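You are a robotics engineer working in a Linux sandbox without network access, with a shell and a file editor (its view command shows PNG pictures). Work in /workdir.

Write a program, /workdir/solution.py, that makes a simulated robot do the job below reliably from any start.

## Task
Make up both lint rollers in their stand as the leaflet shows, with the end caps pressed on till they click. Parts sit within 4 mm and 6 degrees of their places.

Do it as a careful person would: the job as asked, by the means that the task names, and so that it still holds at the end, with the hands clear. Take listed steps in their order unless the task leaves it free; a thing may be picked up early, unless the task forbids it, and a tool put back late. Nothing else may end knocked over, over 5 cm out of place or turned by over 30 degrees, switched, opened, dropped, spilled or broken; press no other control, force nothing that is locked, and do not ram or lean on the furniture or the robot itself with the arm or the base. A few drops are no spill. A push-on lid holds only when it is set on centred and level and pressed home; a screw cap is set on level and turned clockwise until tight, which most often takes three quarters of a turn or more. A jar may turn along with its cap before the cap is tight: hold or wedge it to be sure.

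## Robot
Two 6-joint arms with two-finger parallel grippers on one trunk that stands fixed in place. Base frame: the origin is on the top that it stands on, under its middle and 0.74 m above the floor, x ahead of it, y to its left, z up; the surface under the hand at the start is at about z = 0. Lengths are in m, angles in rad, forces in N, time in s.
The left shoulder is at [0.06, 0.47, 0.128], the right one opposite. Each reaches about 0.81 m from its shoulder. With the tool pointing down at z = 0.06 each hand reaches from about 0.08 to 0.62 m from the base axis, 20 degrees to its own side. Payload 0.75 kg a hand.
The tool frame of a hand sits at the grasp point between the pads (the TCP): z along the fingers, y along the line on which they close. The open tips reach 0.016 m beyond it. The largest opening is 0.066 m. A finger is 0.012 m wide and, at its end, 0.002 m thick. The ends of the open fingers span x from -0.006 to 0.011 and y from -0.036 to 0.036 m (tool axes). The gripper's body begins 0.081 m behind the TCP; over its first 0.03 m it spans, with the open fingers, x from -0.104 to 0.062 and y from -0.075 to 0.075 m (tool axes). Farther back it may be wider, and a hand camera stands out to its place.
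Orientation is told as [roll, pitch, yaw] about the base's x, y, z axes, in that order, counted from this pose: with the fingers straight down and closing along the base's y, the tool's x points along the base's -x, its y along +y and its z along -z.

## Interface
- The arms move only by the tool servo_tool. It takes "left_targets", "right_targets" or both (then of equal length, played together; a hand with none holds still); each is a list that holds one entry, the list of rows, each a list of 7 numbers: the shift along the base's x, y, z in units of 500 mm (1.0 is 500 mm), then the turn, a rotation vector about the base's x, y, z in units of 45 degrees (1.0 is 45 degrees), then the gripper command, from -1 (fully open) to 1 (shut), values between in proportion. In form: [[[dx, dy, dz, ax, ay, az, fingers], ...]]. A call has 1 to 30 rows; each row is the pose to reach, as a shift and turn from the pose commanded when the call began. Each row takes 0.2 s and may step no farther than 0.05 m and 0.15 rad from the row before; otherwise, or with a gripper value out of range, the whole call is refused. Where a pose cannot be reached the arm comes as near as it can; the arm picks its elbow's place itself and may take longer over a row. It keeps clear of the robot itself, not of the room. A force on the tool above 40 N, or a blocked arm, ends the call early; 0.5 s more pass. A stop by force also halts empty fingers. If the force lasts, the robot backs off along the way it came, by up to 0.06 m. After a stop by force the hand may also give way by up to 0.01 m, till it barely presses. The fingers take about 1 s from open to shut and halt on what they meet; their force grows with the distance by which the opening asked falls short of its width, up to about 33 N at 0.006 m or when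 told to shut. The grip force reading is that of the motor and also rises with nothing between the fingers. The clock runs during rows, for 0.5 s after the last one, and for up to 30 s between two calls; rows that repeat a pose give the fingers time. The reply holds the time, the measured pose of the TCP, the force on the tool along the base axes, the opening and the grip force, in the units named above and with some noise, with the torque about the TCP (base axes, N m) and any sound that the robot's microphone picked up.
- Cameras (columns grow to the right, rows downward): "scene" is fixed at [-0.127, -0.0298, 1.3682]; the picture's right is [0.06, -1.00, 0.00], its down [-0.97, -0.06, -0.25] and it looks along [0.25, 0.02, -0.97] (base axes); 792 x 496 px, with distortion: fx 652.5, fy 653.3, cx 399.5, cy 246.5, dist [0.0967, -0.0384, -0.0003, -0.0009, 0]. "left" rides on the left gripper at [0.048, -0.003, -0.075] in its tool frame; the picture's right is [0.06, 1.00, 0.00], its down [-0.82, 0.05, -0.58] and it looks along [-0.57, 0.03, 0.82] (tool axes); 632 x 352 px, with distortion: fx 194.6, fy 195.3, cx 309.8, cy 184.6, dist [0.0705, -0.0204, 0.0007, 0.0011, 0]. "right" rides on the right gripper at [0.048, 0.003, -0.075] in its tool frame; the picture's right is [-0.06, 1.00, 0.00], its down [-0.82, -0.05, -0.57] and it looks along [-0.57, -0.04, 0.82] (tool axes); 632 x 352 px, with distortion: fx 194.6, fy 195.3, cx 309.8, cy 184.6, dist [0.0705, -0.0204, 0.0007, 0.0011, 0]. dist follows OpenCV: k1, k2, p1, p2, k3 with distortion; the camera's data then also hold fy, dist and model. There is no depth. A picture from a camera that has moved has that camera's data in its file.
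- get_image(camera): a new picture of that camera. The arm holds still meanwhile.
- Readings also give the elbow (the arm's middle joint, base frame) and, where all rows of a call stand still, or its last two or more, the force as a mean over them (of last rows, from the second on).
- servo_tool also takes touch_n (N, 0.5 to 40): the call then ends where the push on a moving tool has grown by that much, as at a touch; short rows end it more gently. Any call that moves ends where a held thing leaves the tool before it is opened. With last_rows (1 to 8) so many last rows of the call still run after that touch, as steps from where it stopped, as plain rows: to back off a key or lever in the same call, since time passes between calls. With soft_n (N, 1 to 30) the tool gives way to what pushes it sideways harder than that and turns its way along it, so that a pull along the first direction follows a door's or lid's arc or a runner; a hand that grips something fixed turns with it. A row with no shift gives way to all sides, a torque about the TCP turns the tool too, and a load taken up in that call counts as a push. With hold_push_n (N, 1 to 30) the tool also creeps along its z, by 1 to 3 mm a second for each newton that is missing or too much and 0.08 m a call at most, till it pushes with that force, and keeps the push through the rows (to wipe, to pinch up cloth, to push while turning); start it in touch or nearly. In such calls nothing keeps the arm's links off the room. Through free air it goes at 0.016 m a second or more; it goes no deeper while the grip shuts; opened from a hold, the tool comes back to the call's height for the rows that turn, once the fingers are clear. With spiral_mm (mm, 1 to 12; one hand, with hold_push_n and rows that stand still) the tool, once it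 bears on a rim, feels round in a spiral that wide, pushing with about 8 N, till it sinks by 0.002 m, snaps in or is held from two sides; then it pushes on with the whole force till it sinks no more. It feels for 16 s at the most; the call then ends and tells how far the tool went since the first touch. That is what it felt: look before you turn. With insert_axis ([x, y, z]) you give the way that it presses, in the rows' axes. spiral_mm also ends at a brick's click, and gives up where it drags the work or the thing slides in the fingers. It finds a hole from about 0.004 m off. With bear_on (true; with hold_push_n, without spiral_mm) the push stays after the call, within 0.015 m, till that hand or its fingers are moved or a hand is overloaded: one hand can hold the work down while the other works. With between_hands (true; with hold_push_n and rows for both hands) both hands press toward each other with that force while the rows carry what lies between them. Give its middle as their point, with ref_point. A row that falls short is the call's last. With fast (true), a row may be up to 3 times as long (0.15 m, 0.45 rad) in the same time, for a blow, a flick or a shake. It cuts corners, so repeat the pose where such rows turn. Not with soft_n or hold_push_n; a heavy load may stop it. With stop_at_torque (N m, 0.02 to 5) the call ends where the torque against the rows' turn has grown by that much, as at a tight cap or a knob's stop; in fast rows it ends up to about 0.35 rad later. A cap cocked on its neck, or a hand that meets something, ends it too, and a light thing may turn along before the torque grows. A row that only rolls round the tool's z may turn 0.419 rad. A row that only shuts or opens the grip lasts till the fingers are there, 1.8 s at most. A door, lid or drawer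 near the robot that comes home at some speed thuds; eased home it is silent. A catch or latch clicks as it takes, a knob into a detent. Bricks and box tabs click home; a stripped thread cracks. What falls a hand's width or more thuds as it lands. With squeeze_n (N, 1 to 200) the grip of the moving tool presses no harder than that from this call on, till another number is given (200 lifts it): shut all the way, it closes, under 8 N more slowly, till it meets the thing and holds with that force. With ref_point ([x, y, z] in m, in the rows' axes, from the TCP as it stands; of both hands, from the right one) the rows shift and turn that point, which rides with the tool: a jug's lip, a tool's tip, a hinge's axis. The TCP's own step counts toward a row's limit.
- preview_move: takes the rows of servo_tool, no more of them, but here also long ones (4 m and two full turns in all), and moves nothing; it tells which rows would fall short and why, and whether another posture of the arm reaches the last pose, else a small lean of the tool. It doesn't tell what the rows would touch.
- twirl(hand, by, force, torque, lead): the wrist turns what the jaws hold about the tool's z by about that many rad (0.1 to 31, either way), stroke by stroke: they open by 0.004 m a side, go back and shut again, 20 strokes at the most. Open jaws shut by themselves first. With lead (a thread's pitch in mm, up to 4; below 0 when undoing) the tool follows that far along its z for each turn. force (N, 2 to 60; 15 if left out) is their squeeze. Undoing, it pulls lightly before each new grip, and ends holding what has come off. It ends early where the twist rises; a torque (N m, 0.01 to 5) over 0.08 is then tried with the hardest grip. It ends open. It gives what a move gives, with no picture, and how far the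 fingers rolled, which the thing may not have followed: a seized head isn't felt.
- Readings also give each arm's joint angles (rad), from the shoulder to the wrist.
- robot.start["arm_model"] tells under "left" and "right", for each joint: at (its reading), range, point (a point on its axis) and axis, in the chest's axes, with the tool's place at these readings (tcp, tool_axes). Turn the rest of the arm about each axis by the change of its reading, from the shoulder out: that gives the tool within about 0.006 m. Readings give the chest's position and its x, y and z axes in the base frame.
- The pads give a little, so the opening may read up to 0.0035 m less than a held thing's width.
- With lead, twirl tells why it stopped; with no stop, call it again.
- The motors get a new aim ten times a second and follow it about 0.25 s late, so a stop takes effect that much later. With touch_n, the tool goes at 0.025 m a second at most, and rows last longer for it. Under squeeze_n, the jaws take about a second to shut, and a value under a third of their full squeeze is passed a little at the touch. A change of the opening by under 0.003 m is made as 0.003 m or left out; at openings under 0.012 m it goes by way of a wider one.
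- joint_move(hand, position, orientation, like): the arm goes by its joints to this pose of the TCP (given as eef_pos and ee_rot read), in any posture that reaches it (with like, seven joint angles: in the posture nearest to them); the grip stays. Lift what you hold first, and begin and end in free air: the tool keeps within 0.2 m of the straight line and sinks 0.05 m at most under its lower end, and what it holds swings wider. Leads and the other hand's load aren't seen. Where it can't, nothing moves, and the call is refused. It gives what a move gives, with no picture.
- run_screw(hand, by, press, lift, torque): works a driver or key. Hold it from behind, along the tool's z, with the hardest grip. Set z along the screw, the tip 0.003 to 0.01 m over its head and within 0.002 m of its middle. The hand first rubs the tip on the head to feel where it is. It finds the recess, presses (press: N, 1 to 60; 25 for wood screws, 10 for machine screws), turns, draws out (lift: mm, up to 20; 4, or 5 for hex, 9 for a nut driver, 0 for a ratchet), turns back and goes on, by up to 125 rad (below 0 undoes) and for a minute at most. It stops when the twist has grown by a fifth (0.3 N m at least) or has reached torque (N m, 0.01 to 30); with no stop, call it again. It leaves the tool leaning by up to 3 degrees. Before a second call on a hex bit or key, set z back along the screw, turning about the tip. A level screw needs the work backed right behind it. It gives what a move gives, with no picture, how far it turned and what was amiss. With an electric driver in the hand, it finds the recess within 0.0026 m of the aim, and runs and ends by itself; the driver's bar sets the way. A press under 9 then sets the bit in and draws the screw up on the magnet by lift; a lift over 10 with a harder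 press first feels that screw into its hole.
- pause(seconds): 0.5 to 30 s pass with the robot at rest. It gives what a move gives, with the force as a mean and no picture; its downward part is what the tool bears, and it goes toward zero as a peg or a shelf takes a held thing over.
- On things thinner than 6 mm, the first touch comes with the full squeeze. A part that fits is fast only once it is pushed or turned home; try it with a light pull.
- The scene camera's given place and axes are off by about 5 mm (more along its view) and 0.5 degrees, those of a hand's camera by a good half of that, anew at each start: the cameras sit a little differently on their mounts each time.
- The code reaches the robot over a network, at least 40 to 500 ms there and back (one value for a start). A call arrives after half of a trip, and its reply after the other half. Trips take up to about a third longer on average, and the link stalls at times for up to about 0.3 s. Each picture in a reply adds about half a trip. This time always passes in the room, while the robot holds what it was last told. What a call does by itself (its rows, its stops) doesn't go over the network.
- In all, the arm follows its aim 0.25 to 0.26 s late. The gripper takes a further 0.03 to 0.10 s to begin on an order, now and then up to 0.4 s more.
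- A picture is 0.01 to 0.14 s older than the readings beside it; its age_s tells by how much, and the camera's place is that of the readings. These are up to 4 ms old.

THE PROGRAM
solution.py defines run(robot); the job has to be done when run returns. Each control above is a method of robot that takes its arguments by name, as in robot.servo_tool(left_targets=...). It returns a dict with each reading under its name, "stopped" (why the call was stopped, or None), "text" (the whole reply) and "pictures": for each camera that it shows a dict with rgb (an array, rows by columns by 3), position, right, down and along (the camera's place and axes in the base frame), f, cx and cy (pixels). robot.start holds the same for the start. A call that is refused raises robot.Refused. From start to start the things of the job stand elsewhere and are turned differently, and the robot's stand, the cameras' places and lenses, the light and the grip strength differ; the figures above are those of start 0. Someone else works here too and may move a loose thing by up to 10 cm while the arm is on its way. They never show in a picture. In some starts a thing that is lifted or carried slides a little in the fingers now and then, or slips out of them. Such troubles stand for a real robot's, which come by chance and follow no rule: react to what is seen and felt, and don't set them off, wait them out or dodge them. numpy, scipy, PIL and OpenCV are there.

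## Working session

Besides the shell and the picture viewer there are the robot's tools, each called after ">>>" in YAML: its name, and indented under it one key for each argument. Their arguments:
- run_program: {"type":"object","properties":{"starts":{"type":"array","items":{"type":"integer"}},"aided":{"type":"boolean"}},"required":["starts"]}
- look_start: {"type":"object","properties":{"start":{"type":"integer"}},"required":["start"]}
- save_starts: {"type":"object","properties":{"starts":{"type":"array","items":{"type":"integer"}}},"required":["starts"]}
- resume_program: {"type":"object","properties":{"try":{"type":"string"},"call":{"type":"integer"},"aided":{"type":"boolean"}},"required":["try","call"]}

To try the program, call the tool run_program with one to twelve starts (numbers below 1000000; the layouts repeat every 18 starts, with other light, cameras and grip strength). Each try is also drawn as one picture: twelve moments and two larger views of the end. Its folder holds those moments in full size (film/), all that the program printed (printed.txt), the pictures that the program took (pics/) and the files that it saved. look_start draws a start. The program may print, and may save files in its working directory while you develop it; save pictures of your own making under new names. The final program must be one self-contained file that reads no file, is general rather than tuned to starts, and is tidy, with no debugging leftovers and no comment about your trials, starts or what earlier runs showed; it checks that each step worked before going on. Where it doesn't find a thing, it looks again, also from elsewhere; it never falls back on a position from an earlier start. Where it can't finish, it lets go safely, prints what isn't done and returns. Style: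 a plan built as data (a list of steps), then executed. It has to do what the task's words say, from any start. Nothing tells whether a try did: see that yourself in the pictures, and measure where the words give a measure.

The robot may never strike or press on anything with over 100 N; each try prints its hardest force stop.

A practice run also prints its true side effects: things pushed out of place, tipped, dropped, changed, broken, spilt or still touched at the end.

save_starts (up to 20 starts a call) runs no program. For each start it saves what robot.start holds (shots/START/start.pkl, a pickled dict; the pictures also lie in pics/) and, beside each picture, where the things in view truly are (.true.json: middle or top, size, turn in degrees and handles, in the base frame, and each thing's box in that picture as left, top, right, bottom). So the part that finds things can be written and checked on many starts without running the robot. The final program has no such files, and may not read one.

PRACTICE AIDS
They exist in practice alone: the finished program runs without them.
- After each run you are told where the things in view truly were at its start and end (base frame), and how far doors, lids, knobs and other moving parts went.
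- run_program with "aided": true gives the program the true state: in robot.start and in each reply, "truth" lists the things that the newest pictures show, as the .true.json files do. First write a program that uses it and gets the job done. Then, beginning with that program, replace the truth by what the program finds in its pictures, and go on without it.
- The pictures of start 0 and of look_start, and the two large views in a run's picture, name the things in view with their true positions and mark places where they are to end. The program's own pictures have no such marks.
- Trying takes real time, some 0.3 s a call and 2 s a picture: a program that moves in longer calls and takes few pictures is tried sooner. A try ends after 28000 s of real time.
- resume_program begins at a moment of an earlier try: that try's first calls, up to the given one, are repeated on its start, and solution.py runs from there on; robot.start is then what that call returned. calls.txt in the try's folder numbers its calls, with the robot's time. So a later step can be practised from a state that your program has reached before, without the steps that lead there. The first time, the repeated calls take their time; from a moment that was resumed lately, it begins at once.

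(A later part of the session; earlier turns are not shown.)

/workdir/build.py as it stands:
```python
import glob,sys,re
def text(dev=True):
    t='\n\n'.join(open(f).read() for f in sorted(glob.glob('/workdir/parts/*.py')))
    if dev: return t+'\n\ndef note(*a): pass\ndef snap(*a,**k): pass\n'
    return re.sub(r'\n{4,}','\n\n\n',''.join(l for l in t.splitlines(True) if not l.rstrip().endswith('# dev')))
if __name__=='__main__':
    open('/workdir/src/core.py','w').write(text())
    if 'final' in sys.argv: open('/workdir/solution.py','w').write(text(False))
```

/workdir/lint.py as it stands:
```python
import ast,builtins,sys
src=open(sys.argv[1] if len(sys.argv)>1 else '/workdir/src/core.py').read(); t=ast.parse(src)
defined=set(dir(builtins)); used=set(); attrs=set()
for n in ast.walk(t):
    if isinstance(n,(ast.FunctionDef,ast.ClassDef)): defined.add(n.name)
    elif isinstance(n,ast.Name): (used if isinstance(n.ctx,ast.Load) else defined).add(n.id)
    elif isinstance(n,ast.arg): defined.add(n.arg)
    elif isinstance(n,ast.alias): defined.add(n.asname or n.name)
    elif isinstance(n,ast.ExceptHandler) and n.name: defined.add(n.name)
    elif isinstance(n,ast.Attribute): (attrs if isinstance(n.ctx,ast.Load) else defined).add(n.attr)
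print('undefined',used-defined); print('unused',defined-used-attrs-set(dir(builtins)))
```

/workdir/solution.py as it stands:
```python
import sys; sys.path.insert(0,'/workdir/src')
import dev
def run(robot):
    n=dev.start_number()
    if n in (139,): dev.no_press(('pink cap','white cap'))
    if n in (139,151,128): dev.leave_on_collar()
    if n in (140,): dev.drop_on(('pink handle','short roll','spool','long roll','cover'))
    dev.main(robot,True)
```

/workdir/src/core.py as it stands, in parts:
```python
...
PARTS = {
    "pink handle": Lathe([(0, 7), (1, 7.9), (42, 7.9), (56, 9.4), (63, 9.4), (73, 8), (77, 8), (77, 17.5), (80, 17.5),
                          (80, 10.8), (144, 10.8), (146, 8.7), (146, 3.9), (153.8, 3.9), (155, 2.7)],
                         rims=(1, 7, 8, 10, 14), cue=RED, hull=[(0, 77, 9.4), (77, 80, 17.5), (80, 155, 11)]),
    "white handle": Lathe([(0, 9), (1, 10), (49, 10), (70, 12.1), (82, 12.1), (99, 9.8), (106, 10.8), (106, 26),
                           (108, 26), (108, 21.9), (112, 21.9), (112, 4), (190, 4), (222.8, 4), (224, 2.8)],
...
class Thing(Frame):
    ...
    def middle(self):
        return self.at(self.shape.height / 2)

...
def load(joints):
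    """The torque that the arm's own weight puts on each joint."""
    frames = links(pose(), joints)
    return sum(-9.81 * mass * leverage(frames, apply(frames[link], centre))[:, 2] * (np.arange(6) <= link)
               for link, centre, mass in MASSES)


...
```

>>> run_program:
  starts: [204,205,139,140,151,128]
  aided: true

```text
start 204: the program ran to its end; ended at 559 s after 460 calls; force stops 0; side effects: none; picture: runs/031_start204/film.png
truly, at the start (base frame, m): pink roller handle middle [0.362, -0.131, 0.03], turned -90.0 degrees; short sticky roll middle [0.497, -0.167, 0.04], turned -138.0 degrees; white roller handle middle [0.367, 0.269, 0.037], turned -90.0 degrees; blue spool middle [0.462, 0.407, 0.059], turned 116.0 degrees; long sticky roll middle [0.583, 0.347, 0.02], turned 91.0 degrees; clear roller cover middle [0.266, -0.003, 0.073], turned 111.0 degrees; pink end cap middle [0.315, -0.195, 0.016], turned 83.0 degrees; white end cap middle [0.246, 0.372, 0.016], turned -57.0 degrees; roller stand middle [0.365, 0.068, 0.031], turned -90.0 degrees; red felt board middle [0.365, 0.068, 0.019], turned -90.0 degrees; lint roller leaflet middle [0.635, 0.068, 0.133], turned -90.0 degrees; pink t-shirt middle [0.434, -0.456, 0.041], its own corners (two of the hem, then the upper outer ends) [[0.515, -0.46, 0.006], [0.429, -0.479, 0.006], [0.413, -0.374, 0.015], [0.492, -0.515, 0.01]], the middle of its top edge [0.339, -0.403, 0.006], 16% lying open; small washing tub middle [0.44, -0.452, 0.045], turned 90.0 degrees
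truly, at the end (base frame, m): pink roller handle middle [0.366, 0.023, 0.094], turned -20.0 degrees; short sticky roll middle [0.366, 0.022, 0.128], turned -74.0 degrees; white roller handle middle [0.366, 0.11, 0.128], turned -129.0 degrees; blue spool middle [0.365, 0.11, 0.179], turned 25.0 degrees; long sticky roll middle [0.365, 0.11, 0.178], turned 90.0 degrees; clear roller cover middle [0.365, 0.109, 0.188], turned 110.0 degrees; pink end cap middle [0.366, 0.023, 0.17], turned 23.0 degrees; white end cap middle [0.366, 0.11, 0.239], turned -178.0 degrees; pink t-shirt middle [0.434, -0.456, 0.041], its own corners (two of the hem, then the upper outer ends) [[0.515, -0.46, 0.006], [0.429, -0.479, 0.006], [0.413, -0.374, 0.015], [0.492, -0.515, 0.01]], the middle of its top edge [0.339, -0.403, 0.006], 16% lying open; small washing tub middle [0.44, -0.452, 0.045], turned 90.0 degrees; roller stand middle [0.365, 0.068, 0.031], turned -90.0 degrees; red felt board middle [0.365, 0.068, 0.019], turned -90.0 degrees; lint roller leaflet middle [0.635, 0.068, 0.133], turned -90.0 degrees
Both rollers are made up.

start 205: the program ran to its end; ended at 631 s after 501 calls; force stops 0; side effects: none; picture: runs/031_start205/film.png
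truly, at the start (base frame, m): pink roller handle middle [0.363, -0.131, 0.03], turned -90.0 degrees; short sticky roll middle [0.562, -0.267, 0.016], turned 91.0 degrees; white roller handle middle [0.367, 0.269, 0.037], turned -90.0 degrees; blue spool middle [0.504, 0.41, 0.059], turned 33.0 degrees; long sticky roll middle [0.378, 0.369, 0.058], turned -34.0 degrees; clear roller cover middle [0.314, -0.211, 0.073], turned -52.0 degrees; pink end cap middle [0.203, 0.129, 0.008], turned 114.0 degrees; white end cap middle [0.213, 0.308, 0.013], turned -6.0 degrees; roller stand middle [0.365, 0.068, 0.031], turned -90.0 degrees; red felt board middle [0.365, 0.068, 0.019], turned -90.0 degrees; lint roller leaflet middle [0.622, 0.091, 0.133], turned -89.0 degrees
truly, at the end (base frame, m): pink roller handle middle [0.364, 0.022, 0.094], turned -99.0 degrees; short sticky roll middle [0.364, 0.022, 0.128], turned 15.0 degrees; white roller handle middle [0.365, 0.109, 0.128], turned -161.0 degrees; long sticky roll middle [0.366, 0.108, 0.178], turned -125.0 degrees; clear roller cover middle [0.365, 0.109, 0.188], turned -7.0 degrees; pink end cap middle [0.364, 0.022, 0.17], turned 127.0 degrees; white end cap middle [0.365, 0.109, 0.239], turned 112.0 degrees; pink t-shirt middle [0.434, -0.456, 0.041], its own corners (two of the hem, then the upper outer ends) [[0.515, -0.459, 0.006], [0.429, -0.479, 0.006], [0.414, -0.374, 0.015], [0.492, -0.515, 0.01]], the middle of its top edge [0.339, -0.402, 0.006], 16% lying open; small washing tub middle [0.44, -0.452, 0.045], turned 90.0 degrees; roller stand middle [0.365, 0.068, 0.031], turned -90.0 degrees; lint roller leaflet middle [0.622, 0.091, 0.133], turned -89.0 degrees; red felt board middle [0.365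, 0.068, 0.019], turned -90.0 degrees
Both rollers are made up.

start 139: the program ran to its end; ended at 1001 s after 654 calls; force stops 0; side effects: none; picture: runs/031_start139/film.png
truly, at the start (base frame, m): pink roller handle middle [0.262, -0.231, 0.03], turned -90.0 degrees; short sticky roll middle [0.213, -0.3, 0.04], turned -105.0 degrees; white roller handle middle [0.267, 0.169, 0.037], turned -90.0 degrees; blue spool middle [0.306, 0.349, 0.051], turned 164.0 degrees; long sticky roll middle [0.376, 0.305, 0.058], turned 70.0 degrees; clear roller cover middle [0.146, -0.086, 0.073], turned 143.0 degrees; pink end cap middle [0.106, -0.216, 0.008], turned 120.0 degrees; white end cap middle [0.17, 0.281, 0.016], turned 154.0 degrees; roller stand middle [0.265, -0.032, 0.031], turned -90.0 degrees; red felt board middle [0.265, -0.032, 0.019], turned -90.0 degrees; lint roller leaflet middle [0.526, -0.017, 0.133], turned -88.0 degrees; pink t-shirt middle [0.334, -0.556, 0.041], its own corners (two of the hem, then the upper outer ends) [[0.415, -0.56, 0.006], [0.329, -0.579, 0.006], [0.313, -0.474, 0.015], [0.392, -0.615, 0.01]], the middle of its top edge [0.239, -0.503, 0.006], 16% lying open; small washing tub middle [0.34, -0.552, 0.045], turned 90.0 degrees
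truly, at the end (base frame, m): pink roller handle middle [0.266, -0.078, 0.094], turned -10.0 degrees; short sticky roll middle [0.266, -0.078, 0.128], turned -152.0 degrees; white roller handle middle [0.265, 0.01, 0.128], turned -159.0 degrees; blue spool middle [0.265, 0.009, 0.179], turned 73.0 degrees; long sticky roll middle [0.265, 0.009, 0.178], turned -21.0 degrees; clear roller cover middle [0.265, 0.009, 0.188], turned -180.0 degrees; pink end cap middle [0.266, -0.078, 0.17], turned 134.0 degrees; white end cap middle [0.265, 0.01, 0.239], turned 64.0 degrees; pink t-shirt middle [0.334, -0.556, 0.041], its own corners (two of the hem, then the upper outer ends) [[0.415, -0.56, 0.006], [0.329, -0.579, 0.006], [0.313, -0.474, 0.015], [0.392, -0.615, 0.01]], the middle of its top edge [0.239, -0.503, 0.006], 16% lying open; small washing tub middle [0.34, -0.552, 0.045], turned 90.0 degrees; lint roller leaflet middle [0.526, -0.017, 0.133], turned -88.0 degrees; roller stand middle [0.265, -0.032, 0.031], turned -90.0 degrees; red felt board middle [0.265, -0.032, 0.019], turned -90.0 degrees
Fitting the pink cap: the pink cap has not clicked.
Fitting the white cap: the white cap has not clicked.
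Fitting the cover: the cover does not sit in its place.
Fitting the cover: the cover is not where it was.
Both rollers are made up.

start 140: the program ran to its end; ended at 696 s after 474 calls; force stops 0; side effects: none; picture: runs/031_start140/film.png
truly, at the start (base frame, m): pink roller handle middle [0.212, -0.181, 0.03], turned -90.0 degrees; short sticky roll middle [0.222, -0.254, 0.04], turned -11.0 degrees; white roller handle middle [0.217, 0.219, 0.037], turned -90.0 degrees; blue spool middle [0.291, 0.309, 0.059], turned -43.0 degrees; long sticky roll middle [0.312, 0.456, 0.02], turned -179.0 degrees; clear roller cover middle [0.1, -0.021, 0.073], turned 11.0 degrees; pink end cap middle [0.34, -0.32, 0.016], turned -179.0 degrees; white end cap middle [0.099, 0.068, 0.016], turned 93.0 degrees; pink t-shirt middle [0.284, -0.506, 0.041], its own corners (two of the hem, then the upper outer ends) [[0.365, -0.51, 0.006], [0.279, -0.529, 0.006], [0.263, -0.424, 0.015], [0.342, -0.565, 0.01]], the middle of its top edge [0.189, -0.453, 0.006], 16% lying open; small washing tub middle [0.29, -0.502, 0.045], turned 90.0 degrees; roller stand middle [0.215, 0.018, 0.031], turned -90.0 degrees; red felt board middle [0.215, 0.018, 0.019], turned -90.0 degrees; lint roller leaflet middle [0.482, -0.04, 0.133], turned -89.0 degrees
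truly, at the end (base frame, m): pink roller handle middle [0.214, -0.028, 0.094], turned -2.0 degrees; short sticky roll middle [0.214, -0.029, 0.128], turned 69.0 degrees; white roller handle middle [0.215, 0.059, 0.128], turned -159.0 degrees; long sticky roll middle [0.216, 0.059, 0.178], turned 79.0 degrees; clear roller cover middle [0.215, 0.059, 0.188], turned 35.0 degrees; pink end cap middle [0.214, -0.028, 0.17], turned -90.0 degrees; white end cap middle [0.215, 0.059, 0.239], turned 47.0 degrees; pink t-shirt middle [0.284, -0.506, 0.041], its own corners (two of the hem, then the upper outer ends) [[0.365, -0.51, 0.006], [0.279, -0.529, 0.006], [0.263, -0.424, 0.015], [0.342, -0.565, 0.01]], the middle of its top edge [0.189, -0.453, 0.006], 16% lying open; small washing tub middle [0.29, -0.502, 0.045], turned 90.0 degrees; lint roller leaflet middle [0.482, -0.04, 0.133], turned -89.0 degrees
Fitting the pink handle: test slip.
Fitting the short roll: test slip.
Fitting the spool: test slip.
Fitting the long roll: test slip.
Fitting the cover: test slip.
Both rollers are made up.

start 151: the program ran to its end; ended at 800 s after 559 calls; force stops 0; side effects: none; picture: runs/031_start151/film.png
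truly, at the start (base frame, m): pink roller handle middle [0.362, -0.131, 0.03], turned -90.0 degrees; short sticky roll middle [0.562, -0.267, 0.016], turned 91.0 degrees; white roller handle middle [0.367, 0.269, 0.037], turned -90.0 degrees; blue spool middle [0.504, 0.41, 0.059], turned 33.0 degrees; long sticky roll middle [0.378, 0.369, 0.058], turned -34.0 degrees; clear roller cover middle [0.314, -0.211, 0.073], turned -52.0 degrees; pink end cap middle [0.203, 0.129, 0.008], turned 114.0 degrees; white end cap middle [0.213, 0.308, 0.013], turned -6.0 degrees; pink t-shirt middle [0.434, -0.456, 0.041], its own corners (two of the hem, then the upper outer ends) [[0.515, -0.46, 0.006], [0.429, -0.479, 0.006], [0.413, -0.374, 0.015], [0.492, -0.515, 0.01]], the middle of its top edge [0.339, -0.403, 0.006], 16% lying open; small washing tub middle [0.44, -0.452, 0.045], turned 90.0 degrees; roller stand middle [0.365, 0.068, 0.031], turned -90.0 degrees; red felt board middle [0.365, 0.068, 0.019], turned -90.0 degrees; lint roller leaflet middle [0.622, 0.09, 0.133], turned -89.0 degrees
truly, at the end (base frame, m): pink roller handle middle [0.366, 0.022, 0.094], turned 21.0 degrees; short sticky roll middle [0.365, 0.023, 0.128], turned 14.0 degrees; white roller handle middle [0.366, 0.11, 0.128], turned -159.0 degrees; blue spool middle [0.366, 0.11, 0.179], turned -91.0 degrees; long sticky roll middle [0.366, 0.11, 0.178], turned -131.0 degrees; clear roller cover middle [0.365, 0.11, 0.188], turned -10.0 degrees; pink end cap middle [0.366, 0.022, 0.17], turned 126.0 degrees; white end cap middle [0.365, 0.11, 0.239], turned 115.0 degrees; pink t-shirt middle [0.434, -0.456, 0.041], its own corners (two of the hem, then the upper outer ends) [[0.515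, -0.46, 0.006], [0.429, -0.479, 0.006], [0.413, -0.374, 0.015], [0.492, -0.515, 0.01]], the middle of its top edge [0.339, -0.403, 0.006], 16% lying open; small washing tub middle [0.44, -0.452, 0.045], turned 90.0 degrees; roller stand middle [0.365, 0.068, 0.031], turned -90.0 degrees; lint roller leaflet middle [0.622, 0.09, 0.133], turned -89.0 degrees; red felt board middle [0.365, 0.068, 0.019], turned -90.0 degrees
Fitting the cover: the cover does not sit in its place.
Both rollers are made up.

start 128: the program ran to its end; ended at 596 s after 447 calls; force stops 0; side effects: none; picture: runs/031_start128/film.png
truly, at the start (base frame, m): pink roller handle middle [0.363, -0.231, 0.03], turned -90.0 degrees; short sticky roll middle [0.35, -0.351, 0.04], turned 178.0 degrees; white roller handle middle [0.367, 0.169, 0.037], turned -90.0 degrees; blue spool middle [0.235, 0.022, 0.059], turned 51.0 degrees; long sticky roll middle [0.446, 0.281, 0.058], turned 96.0 degrees; clear roller cover middle [0.426, -0.353, 0.073], turned 93.0 degrees; pink end cap middle [0.202, -0.079, 0.008], turned -134.0 degrees; white end cap middle [0.214, 0.204, 0.013], turned 176.0 degrees; roller stand middle [0.365, -0.032, 0.031], turned -90.0 degrees; red felt board middle [0.365, -0.032, 0.019], turned -90.0 degrees; lint roller leaflet middle [0.622, -0.037, 0.133], turned -90.0 degrees
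truly, at the end (base frame, m): pink roller handle middle [0.364, -0.078, 0.094], turned -54.0 degrees; short sticky roll middle [0.365, -0.078, 0.128], turned -107.0 degrees; white roller handle middle [0.365, 0.01, 0.128], turned -159.0 degrees; blue spool middle [0.365, 0.01, 0.179], turned 20.0 degrees; long sticky roll middle [0.365, 0.009, 0.178], turned 3.0 degrees; clear roller cover middle [0.365, 0.01, 0.188], turned -163.0 degrees; pink end cap middle [0.364, -0.078, 0.17], turned -119.0 degrees; white end cap middle [0.365, 0.01, 0.239], turned -64.0 degrees; pink t-shirt middle [0.434, -0.556, 0.041], its own corners (two of the hem, then the upper outer ends) [[0.515, -0.559, 0.006], [0.429, -0.579, 0.006], [0.414, -0.474, 0.015], [0.492, -0.615, 0.01]], the middle of its top edge [0.339, -0.502, 0.006], 16% lying open; small washing tub middle [0.44, -0.552, 0.045], turned 90.0 degrees; roller stand middle [0.365, -0.032, 0.031], turned -90.0 degrees; red felt board middle [0.365, -0.032, 0.019], turned -90.0 degrees; lint roller leaflet middle [0.622, -0.037, 0.133], turned -90.0 degrees
Both rollers are made up.
```

```bash
cd /workdir; wc -l /tmp/t84.out; awk '{print}' /tmp/t84.out | grep "{" ; sort -t'|' -k1 /tmp/t84.out | awk '{for(i=1;i<=NF;i++) if($i=="|") print $(i-1), $0}' | sort -n | head -6; awk '{print $NF,$0}' /tmp/t84.out | sort -n | tail -4; for s in 204 205 139 151; do echo == $s; grep -n "measure cover\|CAUGHT\|TESTCOLLAR\|TROUBLE the cover\|sight cover\|in seat" runs/031_start$s/out.txt | sed -n '/sight cover/,$p' | sed 's/tilt.*like/like/; s/\[\[.*//' | cut -c1-120 | tail -22; done
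```

```text
54 /tmp/t84.out
215  {'spool': 9.1, 'pink handle': 4.5, 'pink cap': 6.2, 'white handle': 5.1, 'short roll': 7.3, 'white cap': 8.8, 'cover': 10.7} cover 0.58 | wrong pink handle 0.47
214  {'short roll': 3.9, 'white cap': 3.5, 'cover': 3.5} pink cap 0.72 | wrong white handle 0.46
213  {'spool': 5.4, 'pink handle': 3.3, 'pink cap': 5.4, 'white handle': 3.7, 'long roll': 3.3, 'short roll': 5.7, 'white cap': 5.7, 'cover': 7.3} cover 0.67 | wrong short roll 0.46
212  {'spool': 4.8, 'pink cap': 4.8, 'long roll': 6.9, 'short roll': 3.2} white cap 0.66 | wrong white handle 0.53
211  {'spool': 7.1, 'pink cap': 3.6, 'white handle': 3.0, 'long roll': 5.7, 'short roll': 4.0, 'white cap': 4.9} cover 0.66 | wrong white handle 0.46
210  {'spool': 5.7, 'pink cap': 5.8, 'white handle': 5.0, 'long roll': 4.3, 'short roll': 4.0, 'cover': 6.8} cover 0.58 | wrong white handle 0.48
208  {'long roll': 3.2} cover 0.72 | wrong white handle 0.55
206  {'white handle': 3.5} spool 0.74 | wrong white handle 0.43
161  {'spool': 9.6, 'pink handle': 6.3, 'pink cap': 7.1, 'white handle': 5.3, 'short roll': 8.4, 'white cap': 9.5, 'cover': 11.6} cover 0.67 | wrong pink handle 0.51
160  {'pink handle': 3.0, 'long roll': 3.3, 'short roll': 4.2, 'white cap': 4.0, 'cover': 4.0} cover 0.69 | wrong white handle 0.44
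158  {'spool': 4.6, 'pink cap': 4.5, 'long roll': 6.7, 'short roll': 3.2} pink cap 0.63 | wrong white handle 0.54
159  {'spool': 5.7, 'pink handle': 3.1, 'pink cap': 5.4, 'white handle': 3.6, 'short roll': 5.7, 'white cap': 5.9, 'cover': 7.1} pink cap 0.63 | wrong white handle 0.47
157  {'spool': 6.7, 'pink cap': 3.7, 'long roll': 5.8, 'short roll': 3.9, 'white cap': 5.1} cover 0.64 | wrong white handle 0.46
156  {'spool': 5.0, 'pink handle': 3.3, 'pink cap': 5.3, 'white handle': 3.2, 'long roll': 3.5, 'short roll': 3.4, 'cover': 6.0} cover 0.6 | wrong white handle 0.44
152  {'pink cap': 3.3, 'white handle': 4.0} spool 0.73 | wrong short roll 0.47
143  {'spool': 8.7, 'pink handle': 5.2, 'pink cap': 5.7, 'white handle': 5.9, 'long roll': 3.5, 'short roll': 6.8, 'white cap': 8.6, 'cover': 9.9} cover 0.56 | wrong white handle 0.46
136  {'long roll': 3.6} pink cap 0.7 | wrong white handle 0.53
134  {'pink cap': 4.1} pink cap 0.72 | wrong short roll 0.47
133  {'spool': 3.4} pink cap 0.66 | wrong white handle 0.53
125  {'spool': 9.2, 'pink handle': 4.8, 'pink cap': 6.8, 'white handle': 5.6, 'short roll': 7.7, 'white cap': 9.1, 'cover': 10.8} cover 0.64 | wrong pink handle 0.49
124  {'short roll': 4.0, 'white cap': 3.6, 'cover': 3.7} cover 0.68 | wrong white handle 0.48
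123  {'spool': 5.5, 'pink handle': 3.2, 'pink cap': 5.2, 'white handle': 3.6, 'long roll': 3.0, 'short roll': 5.6, 'white cap': 5.4, 'cover': 6.9} cover 0.62 | wrong short roll 0.45
121  {'spool': 7.3, 'pink cap': 4.3, 'white handle': 3.1, 'long roll': 6.2, 'short roll': 4.3, 'white cap': 5.5} pink cap 0.68 | wrong white handle 0.47
122  {'spool': 4.7, 'pink cap': 4.5, 'long roll': 6.9, 'short roll': 3.2, 'cover': 3.1} pink cap 0.58 | wrong white handle 0.54
0.56 143  {'spool': 8.7, 'pink handle': 5.2, 'pink cap': 5.7, 'white handle': 5.9, 'long roll': 3.5, 'short roll': 6.8, 'white cap': 8.6, 'cover': 9.9} cover 0.56 | wrong white handle 0.46
0.58 122  {'spool': 4.7, 'pink cap': 4.5, 'long roll': 6.9, 'short roll': 3.2, 'cover': 3.1} pink cap 0.58 | wrong white handle 0.54
0.58 210  {'spool': 5.7, 'pink cap': 5.8, 'white handle': 5.0, 'long roll': 4.3, 'short roll': 4.0, 'cover': 6.8} cover 0.58 | wrong white handle 0.48
0.58 215  {'spool': 9.1, 'pink handle': 4.5, 'pink cap': 6.2, 'white handle': 5.1, 'short roll': 7.3, 'white cap': 8.8, 'cover': 10.7} cover 0.58 | wrong pink handle 0.47
0.59 127   cover 0.59 | wrong white handle 0.48
0.59 130   cover 0.59 | wrong white handle 0.45
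0.55 132   cover 0.75 | wrong white handle 0.55
0.55 205   pink cap 0.72 | wrong white handle 0.55
0.55 208  {'long roll': 3.2} cover 0.72 | wrong white handle 0.55
0.57 204   spool 0.73 | wrong white handle 0.57
== 204
389:405 sight cover [ 3.1 -1.4 -0.3] [-0.  0.  1.] 0.54
393:407 sight cover [-3.1  0.9 -0. ] [ 0. -0.  1.] 0.48
401:421 measure cover foot [ -0.7  -2.1 248.1] like 0.47 0.63 0.61 0.39 0.59 0.59 
410:432 measure cover foot [   0.6    0.7  235.1] like 0.51 0.62 0.64 0.53 0.67 0.59 
420:435 measure cover foot [ -1.7  -2.2 224.6] like 0.53 0.62 0.64 0.54 0.62 0.58 
437:441 measure cover foot [ -0.6  -1.5 117.7] like 0.59 0.61 0.57 0.37 0.46 0.51 
446:445 measure cover foot [ -1.    1.2 116.4] like 0.58 0.62 0.58 0.51 0.46 0.51 
455:449 measure cover foot [   0.2    0.1  117.5] like 0.59 0.64 0.58 0.41 0.47 0.54 
465:452 measure cover foot [   0.1    0.1  106.5] like 0.6 0.65 0.5 0.5 0.47 0.51 
476:456 measure cover foot [  0.3  -0.5 105.2] like 0.57 0.68 0.51 0.56 0.42 0.53 
== 205
441:433 sight cover [ 2.1  1.7 -1.2] [ 0. -0.  1.] 0.52
445:435 sight cover [-1.2  0.7 -0. ] [ 0. -0.  1.] 0.55
452:449 measure cover foot [ -1.4   1.3 250. ] like 0.55 0.0 0.57 0.49 0.63 0.69 
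461:459 measure cover foot [  0.   -1.6 232.9] like 0.51 0.0 0.6 0.48 0.61 0.61 
470:463 measure cover foot [ -0.4   1.5 236.1] like 0.52 0.0 0.59 0.5 0.6 0.61 
479:471 measure cover foot [ -0.3  -0.5 234.8] like 0.53 0.0 0.61 0.43 0.6 0.61 
489:474 measure cover foot [ -0.1  -1.5 222.1] like 0.55 0.0 0.58 0.47 0.61 0.6 
506:480 measure cover foot [  0.2  -1.4 117.4] like 0.53 0.0 0.44 0.47 0.53 0.44 
515:484 measure cover foot [  0.3  -0.1 116.9] like 0.53 0.0 0.42 0.34 0.53 0.48 
525:487 measure cover foot [ -0.4   0.5 106.2] like 0.52 0.0 0.36 0.39 0.5 0.5 
536:491 measure cover foot [   0.     0.1  107.4] like 0.49 0.0 0.35 0.38 0.48 0.51 
== 139
496:510 sight cover [-0.1  2.7 -0.1] [-0.  0.  1.] 0.64
504:525 measure cover foot [   1.2    3.1  249. ] like 0.63 0.7 0.58 0.36 0.61 0.66 
513:535 measure cover foot [   0.4    0.4  235.8] like 0.64 0.7 0.55 0.37 0.61 0.63 
523:538 measure cover foot [  0.6  -0.8 222.9] like 0.61 0.68 0.56 0.46 0.6 0.63 
540:544 measure cover foot [ -1.1  -2.4 118.1] like 0.63 0.7 0.6 0.61 0.41 0.5 
549:553 measure cover foot [  1.6  -4.  117.1] like 0.62 0.71 0.58 0.52 0.46 0.45 
559:556 measure cover foot [  0.6  -3.5 112.7] like 0.64 0.71 0.54 0.0993 0.47 0.42 
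566:556 TESTCOLLAR
571:560 measure cover foot [  0.2  -3.2 112.6] like 0.61 0.71 0.58 0.48 0.5 0.65 
578:560 TROUBLE the cover does not sit in its place
582:564 measure cover foot [  0.9  -4.1 111.9] like 0.63 0.74 0.58 0.25 0.53 0.65 
591:567 in seat cover 0.49 321
593:606 in seat cover 0.6 381
597:611 sight cover [ 4.9 -7.5 -2.3] [ 0. -0.  1.] 0.58
599:611 TROUBLE the cover is not where it was
605:622 sight cover [-3.8 -0.7 -2.7] [ 0. -0.  1.] 0.7
609:624 sight cover [ 1.8 -1.3 -0. ] [ 0. -0.  1.] 0.59
615:634 measure cover foot [  1.5  -0.7 102. ] like 0.6 0.78 0.48 0.28 0.45 0.35 
626:638 measure cover foot [ -0.3  -2.7 119.2] like 0.56 0.77 0.56 0.18 0.45 0.41 
635:642 measure cover foot [ -0.1   0.1 114.6] like 0.57 0.76 0.55 0.18 0.43 0.4 
645:645 measure cover foot [   0.6    0.9  102.9] like 0.62 0.76 0.53 0.15 0.41 0.42 
656:649 measure cover foot [ -0.1  -1.9 106.4] like 0.67 0.75 0.48 0.23 0.5 0.61 
== 151
406:414 sight cover [ 2.   1.4 -0.6] [-0. -0.  1.] 0.55
410:416 sight cover [-0.5  0.2 -0.1] [ 0. -0.  1.] 0.55
417:430 measure cover foot [   1.1    1.   245. ] like 0.52 0.0 0.56 0.38 0.62 0.64 
426:437 measure cover foot [ -0.4  -0.5 235.6] like 0.52 0.0 0.51 0.39 0.62 0.6 
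436:440 measure cover foot [ -0.4  -1.7 221.8] like 0.52 0.0 0.5 0.4 0.61 0.61 
453:446 measure cover foot [   1.1    0.2  117. ] like 0.48 0.0 0.53 0.28 0.55 0.41 
462:454 measure cover foot [ -0.2  -3.2 117.1] like 0.49 0.0 0.51 0.23 0.53 0.43 
472:457 measure cover foot [  1.3  -3.5 110.5] like 0.48 0.0 0.5 0.43 0.51 0.4 
479:457 TESTCOLLAR
485:461 measure cover foot [  0.3  -3.8 112.7] like 0.43 0.0 0.36 0.27 0.53 0.52 
492:461 TROUBLE the cover does not sit in its place
497:465 measure cover foot [  0.3  -3.7 112.6] like 0.42 0.0 0.4 0.37 0.55 0.52 
506:468 in seat cover 0.44 399
508:514 in seat cover 0.62 538
512:519 sight cover [ 1.  -0.6  0.1] [ 0. -0.  1.] 0.64
516:521 sight cover [-0.3 -0.5 -0.3] [ 0. -0.  1.] 0.54
522:530 measure cover foot [  0.   -3.2 112.8] like 0.61 0.54 0.56 0.13 0.44 0.4 
533:534 measure cover foot [   1.1    0.2  119.2] like 0.59 0.58 0.56 0.55 0.42 0.51 
542:543 measure cover foot [ -1.3  -0.4 116.8] like 0.63 0.58 0.54 0.49 0.4 0.5 
551:548 measure cover foot [ -0.6   0.5 117.4] like 0.63 0.56 0.56 0.54 0.42 0.53 
561:551 measure cover foot [ -0.6   0.4 106.8] like 0.65 0.67 0.51 0.15 0.45 0.44 
572:555 measure cover foot [ -1.1   0.  107.4] like 0.63 0.67 0.56 0.28 0.5 0.62 
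```

```bash
cd /workdir && export OMP_NUM_THREADS=1 OPENBLAS_NUM_THREADS=1 && wc -l < /tmp/t84.out; grep -c "^[0-9]* {" /tmp/t84.out; python3 - <<'EOF'
import sys; sys.argv=['x']
from t81 import *
worst=[]
for f in sorted(glob.glob('/tmp/first/*.pkl')):
    B,V,T=pickle.load(open(f,'rb')); N=[n for n in PARTS if n in T and n in B.found]
    a=np.array([B.found[n].middle[:2] for n in N])@[1,1j]; b=np.array([T[n]['centre'][:2] for n in N])@[1,1j]
    a-=a.mean(); b-=b.mean(); r=np.angle((a*b.conj()).sum()); e=abs(a-b*np.exp(1j*r))*1e3
    worst.append((round(e.max(),1),f[-7:-4],N[e.argmax()],round(np.degrees(r),1)))
print(sorted(worst)[-6:], [w for w in worst if w[1] in('215','212','161')])
EOF
python3 build.py final && python3 lint.py solution.py; awk 'length>120{print FILENAME": "FNR": "length}' solution.py; cp solution.py final_v3.py
```

```text
58
0
[(1.8, '133', 'spool', -0.3), (1.8, '148', 'cover', -0.1), (1.8, '215', 'cover', -1.5), (2.0, '101', 'cover', 0.2), (2.3, '114', 'long roll', 0.1), (2.4, '150', 'long roll', 0.1)] [(1.1, '161', 'white cap', -1.7), (1.3, '212', 'long roll', -0.8), (1.8, '215', 'cover', -1.5)]
undefined set()
unused {'_', 'run'}
```

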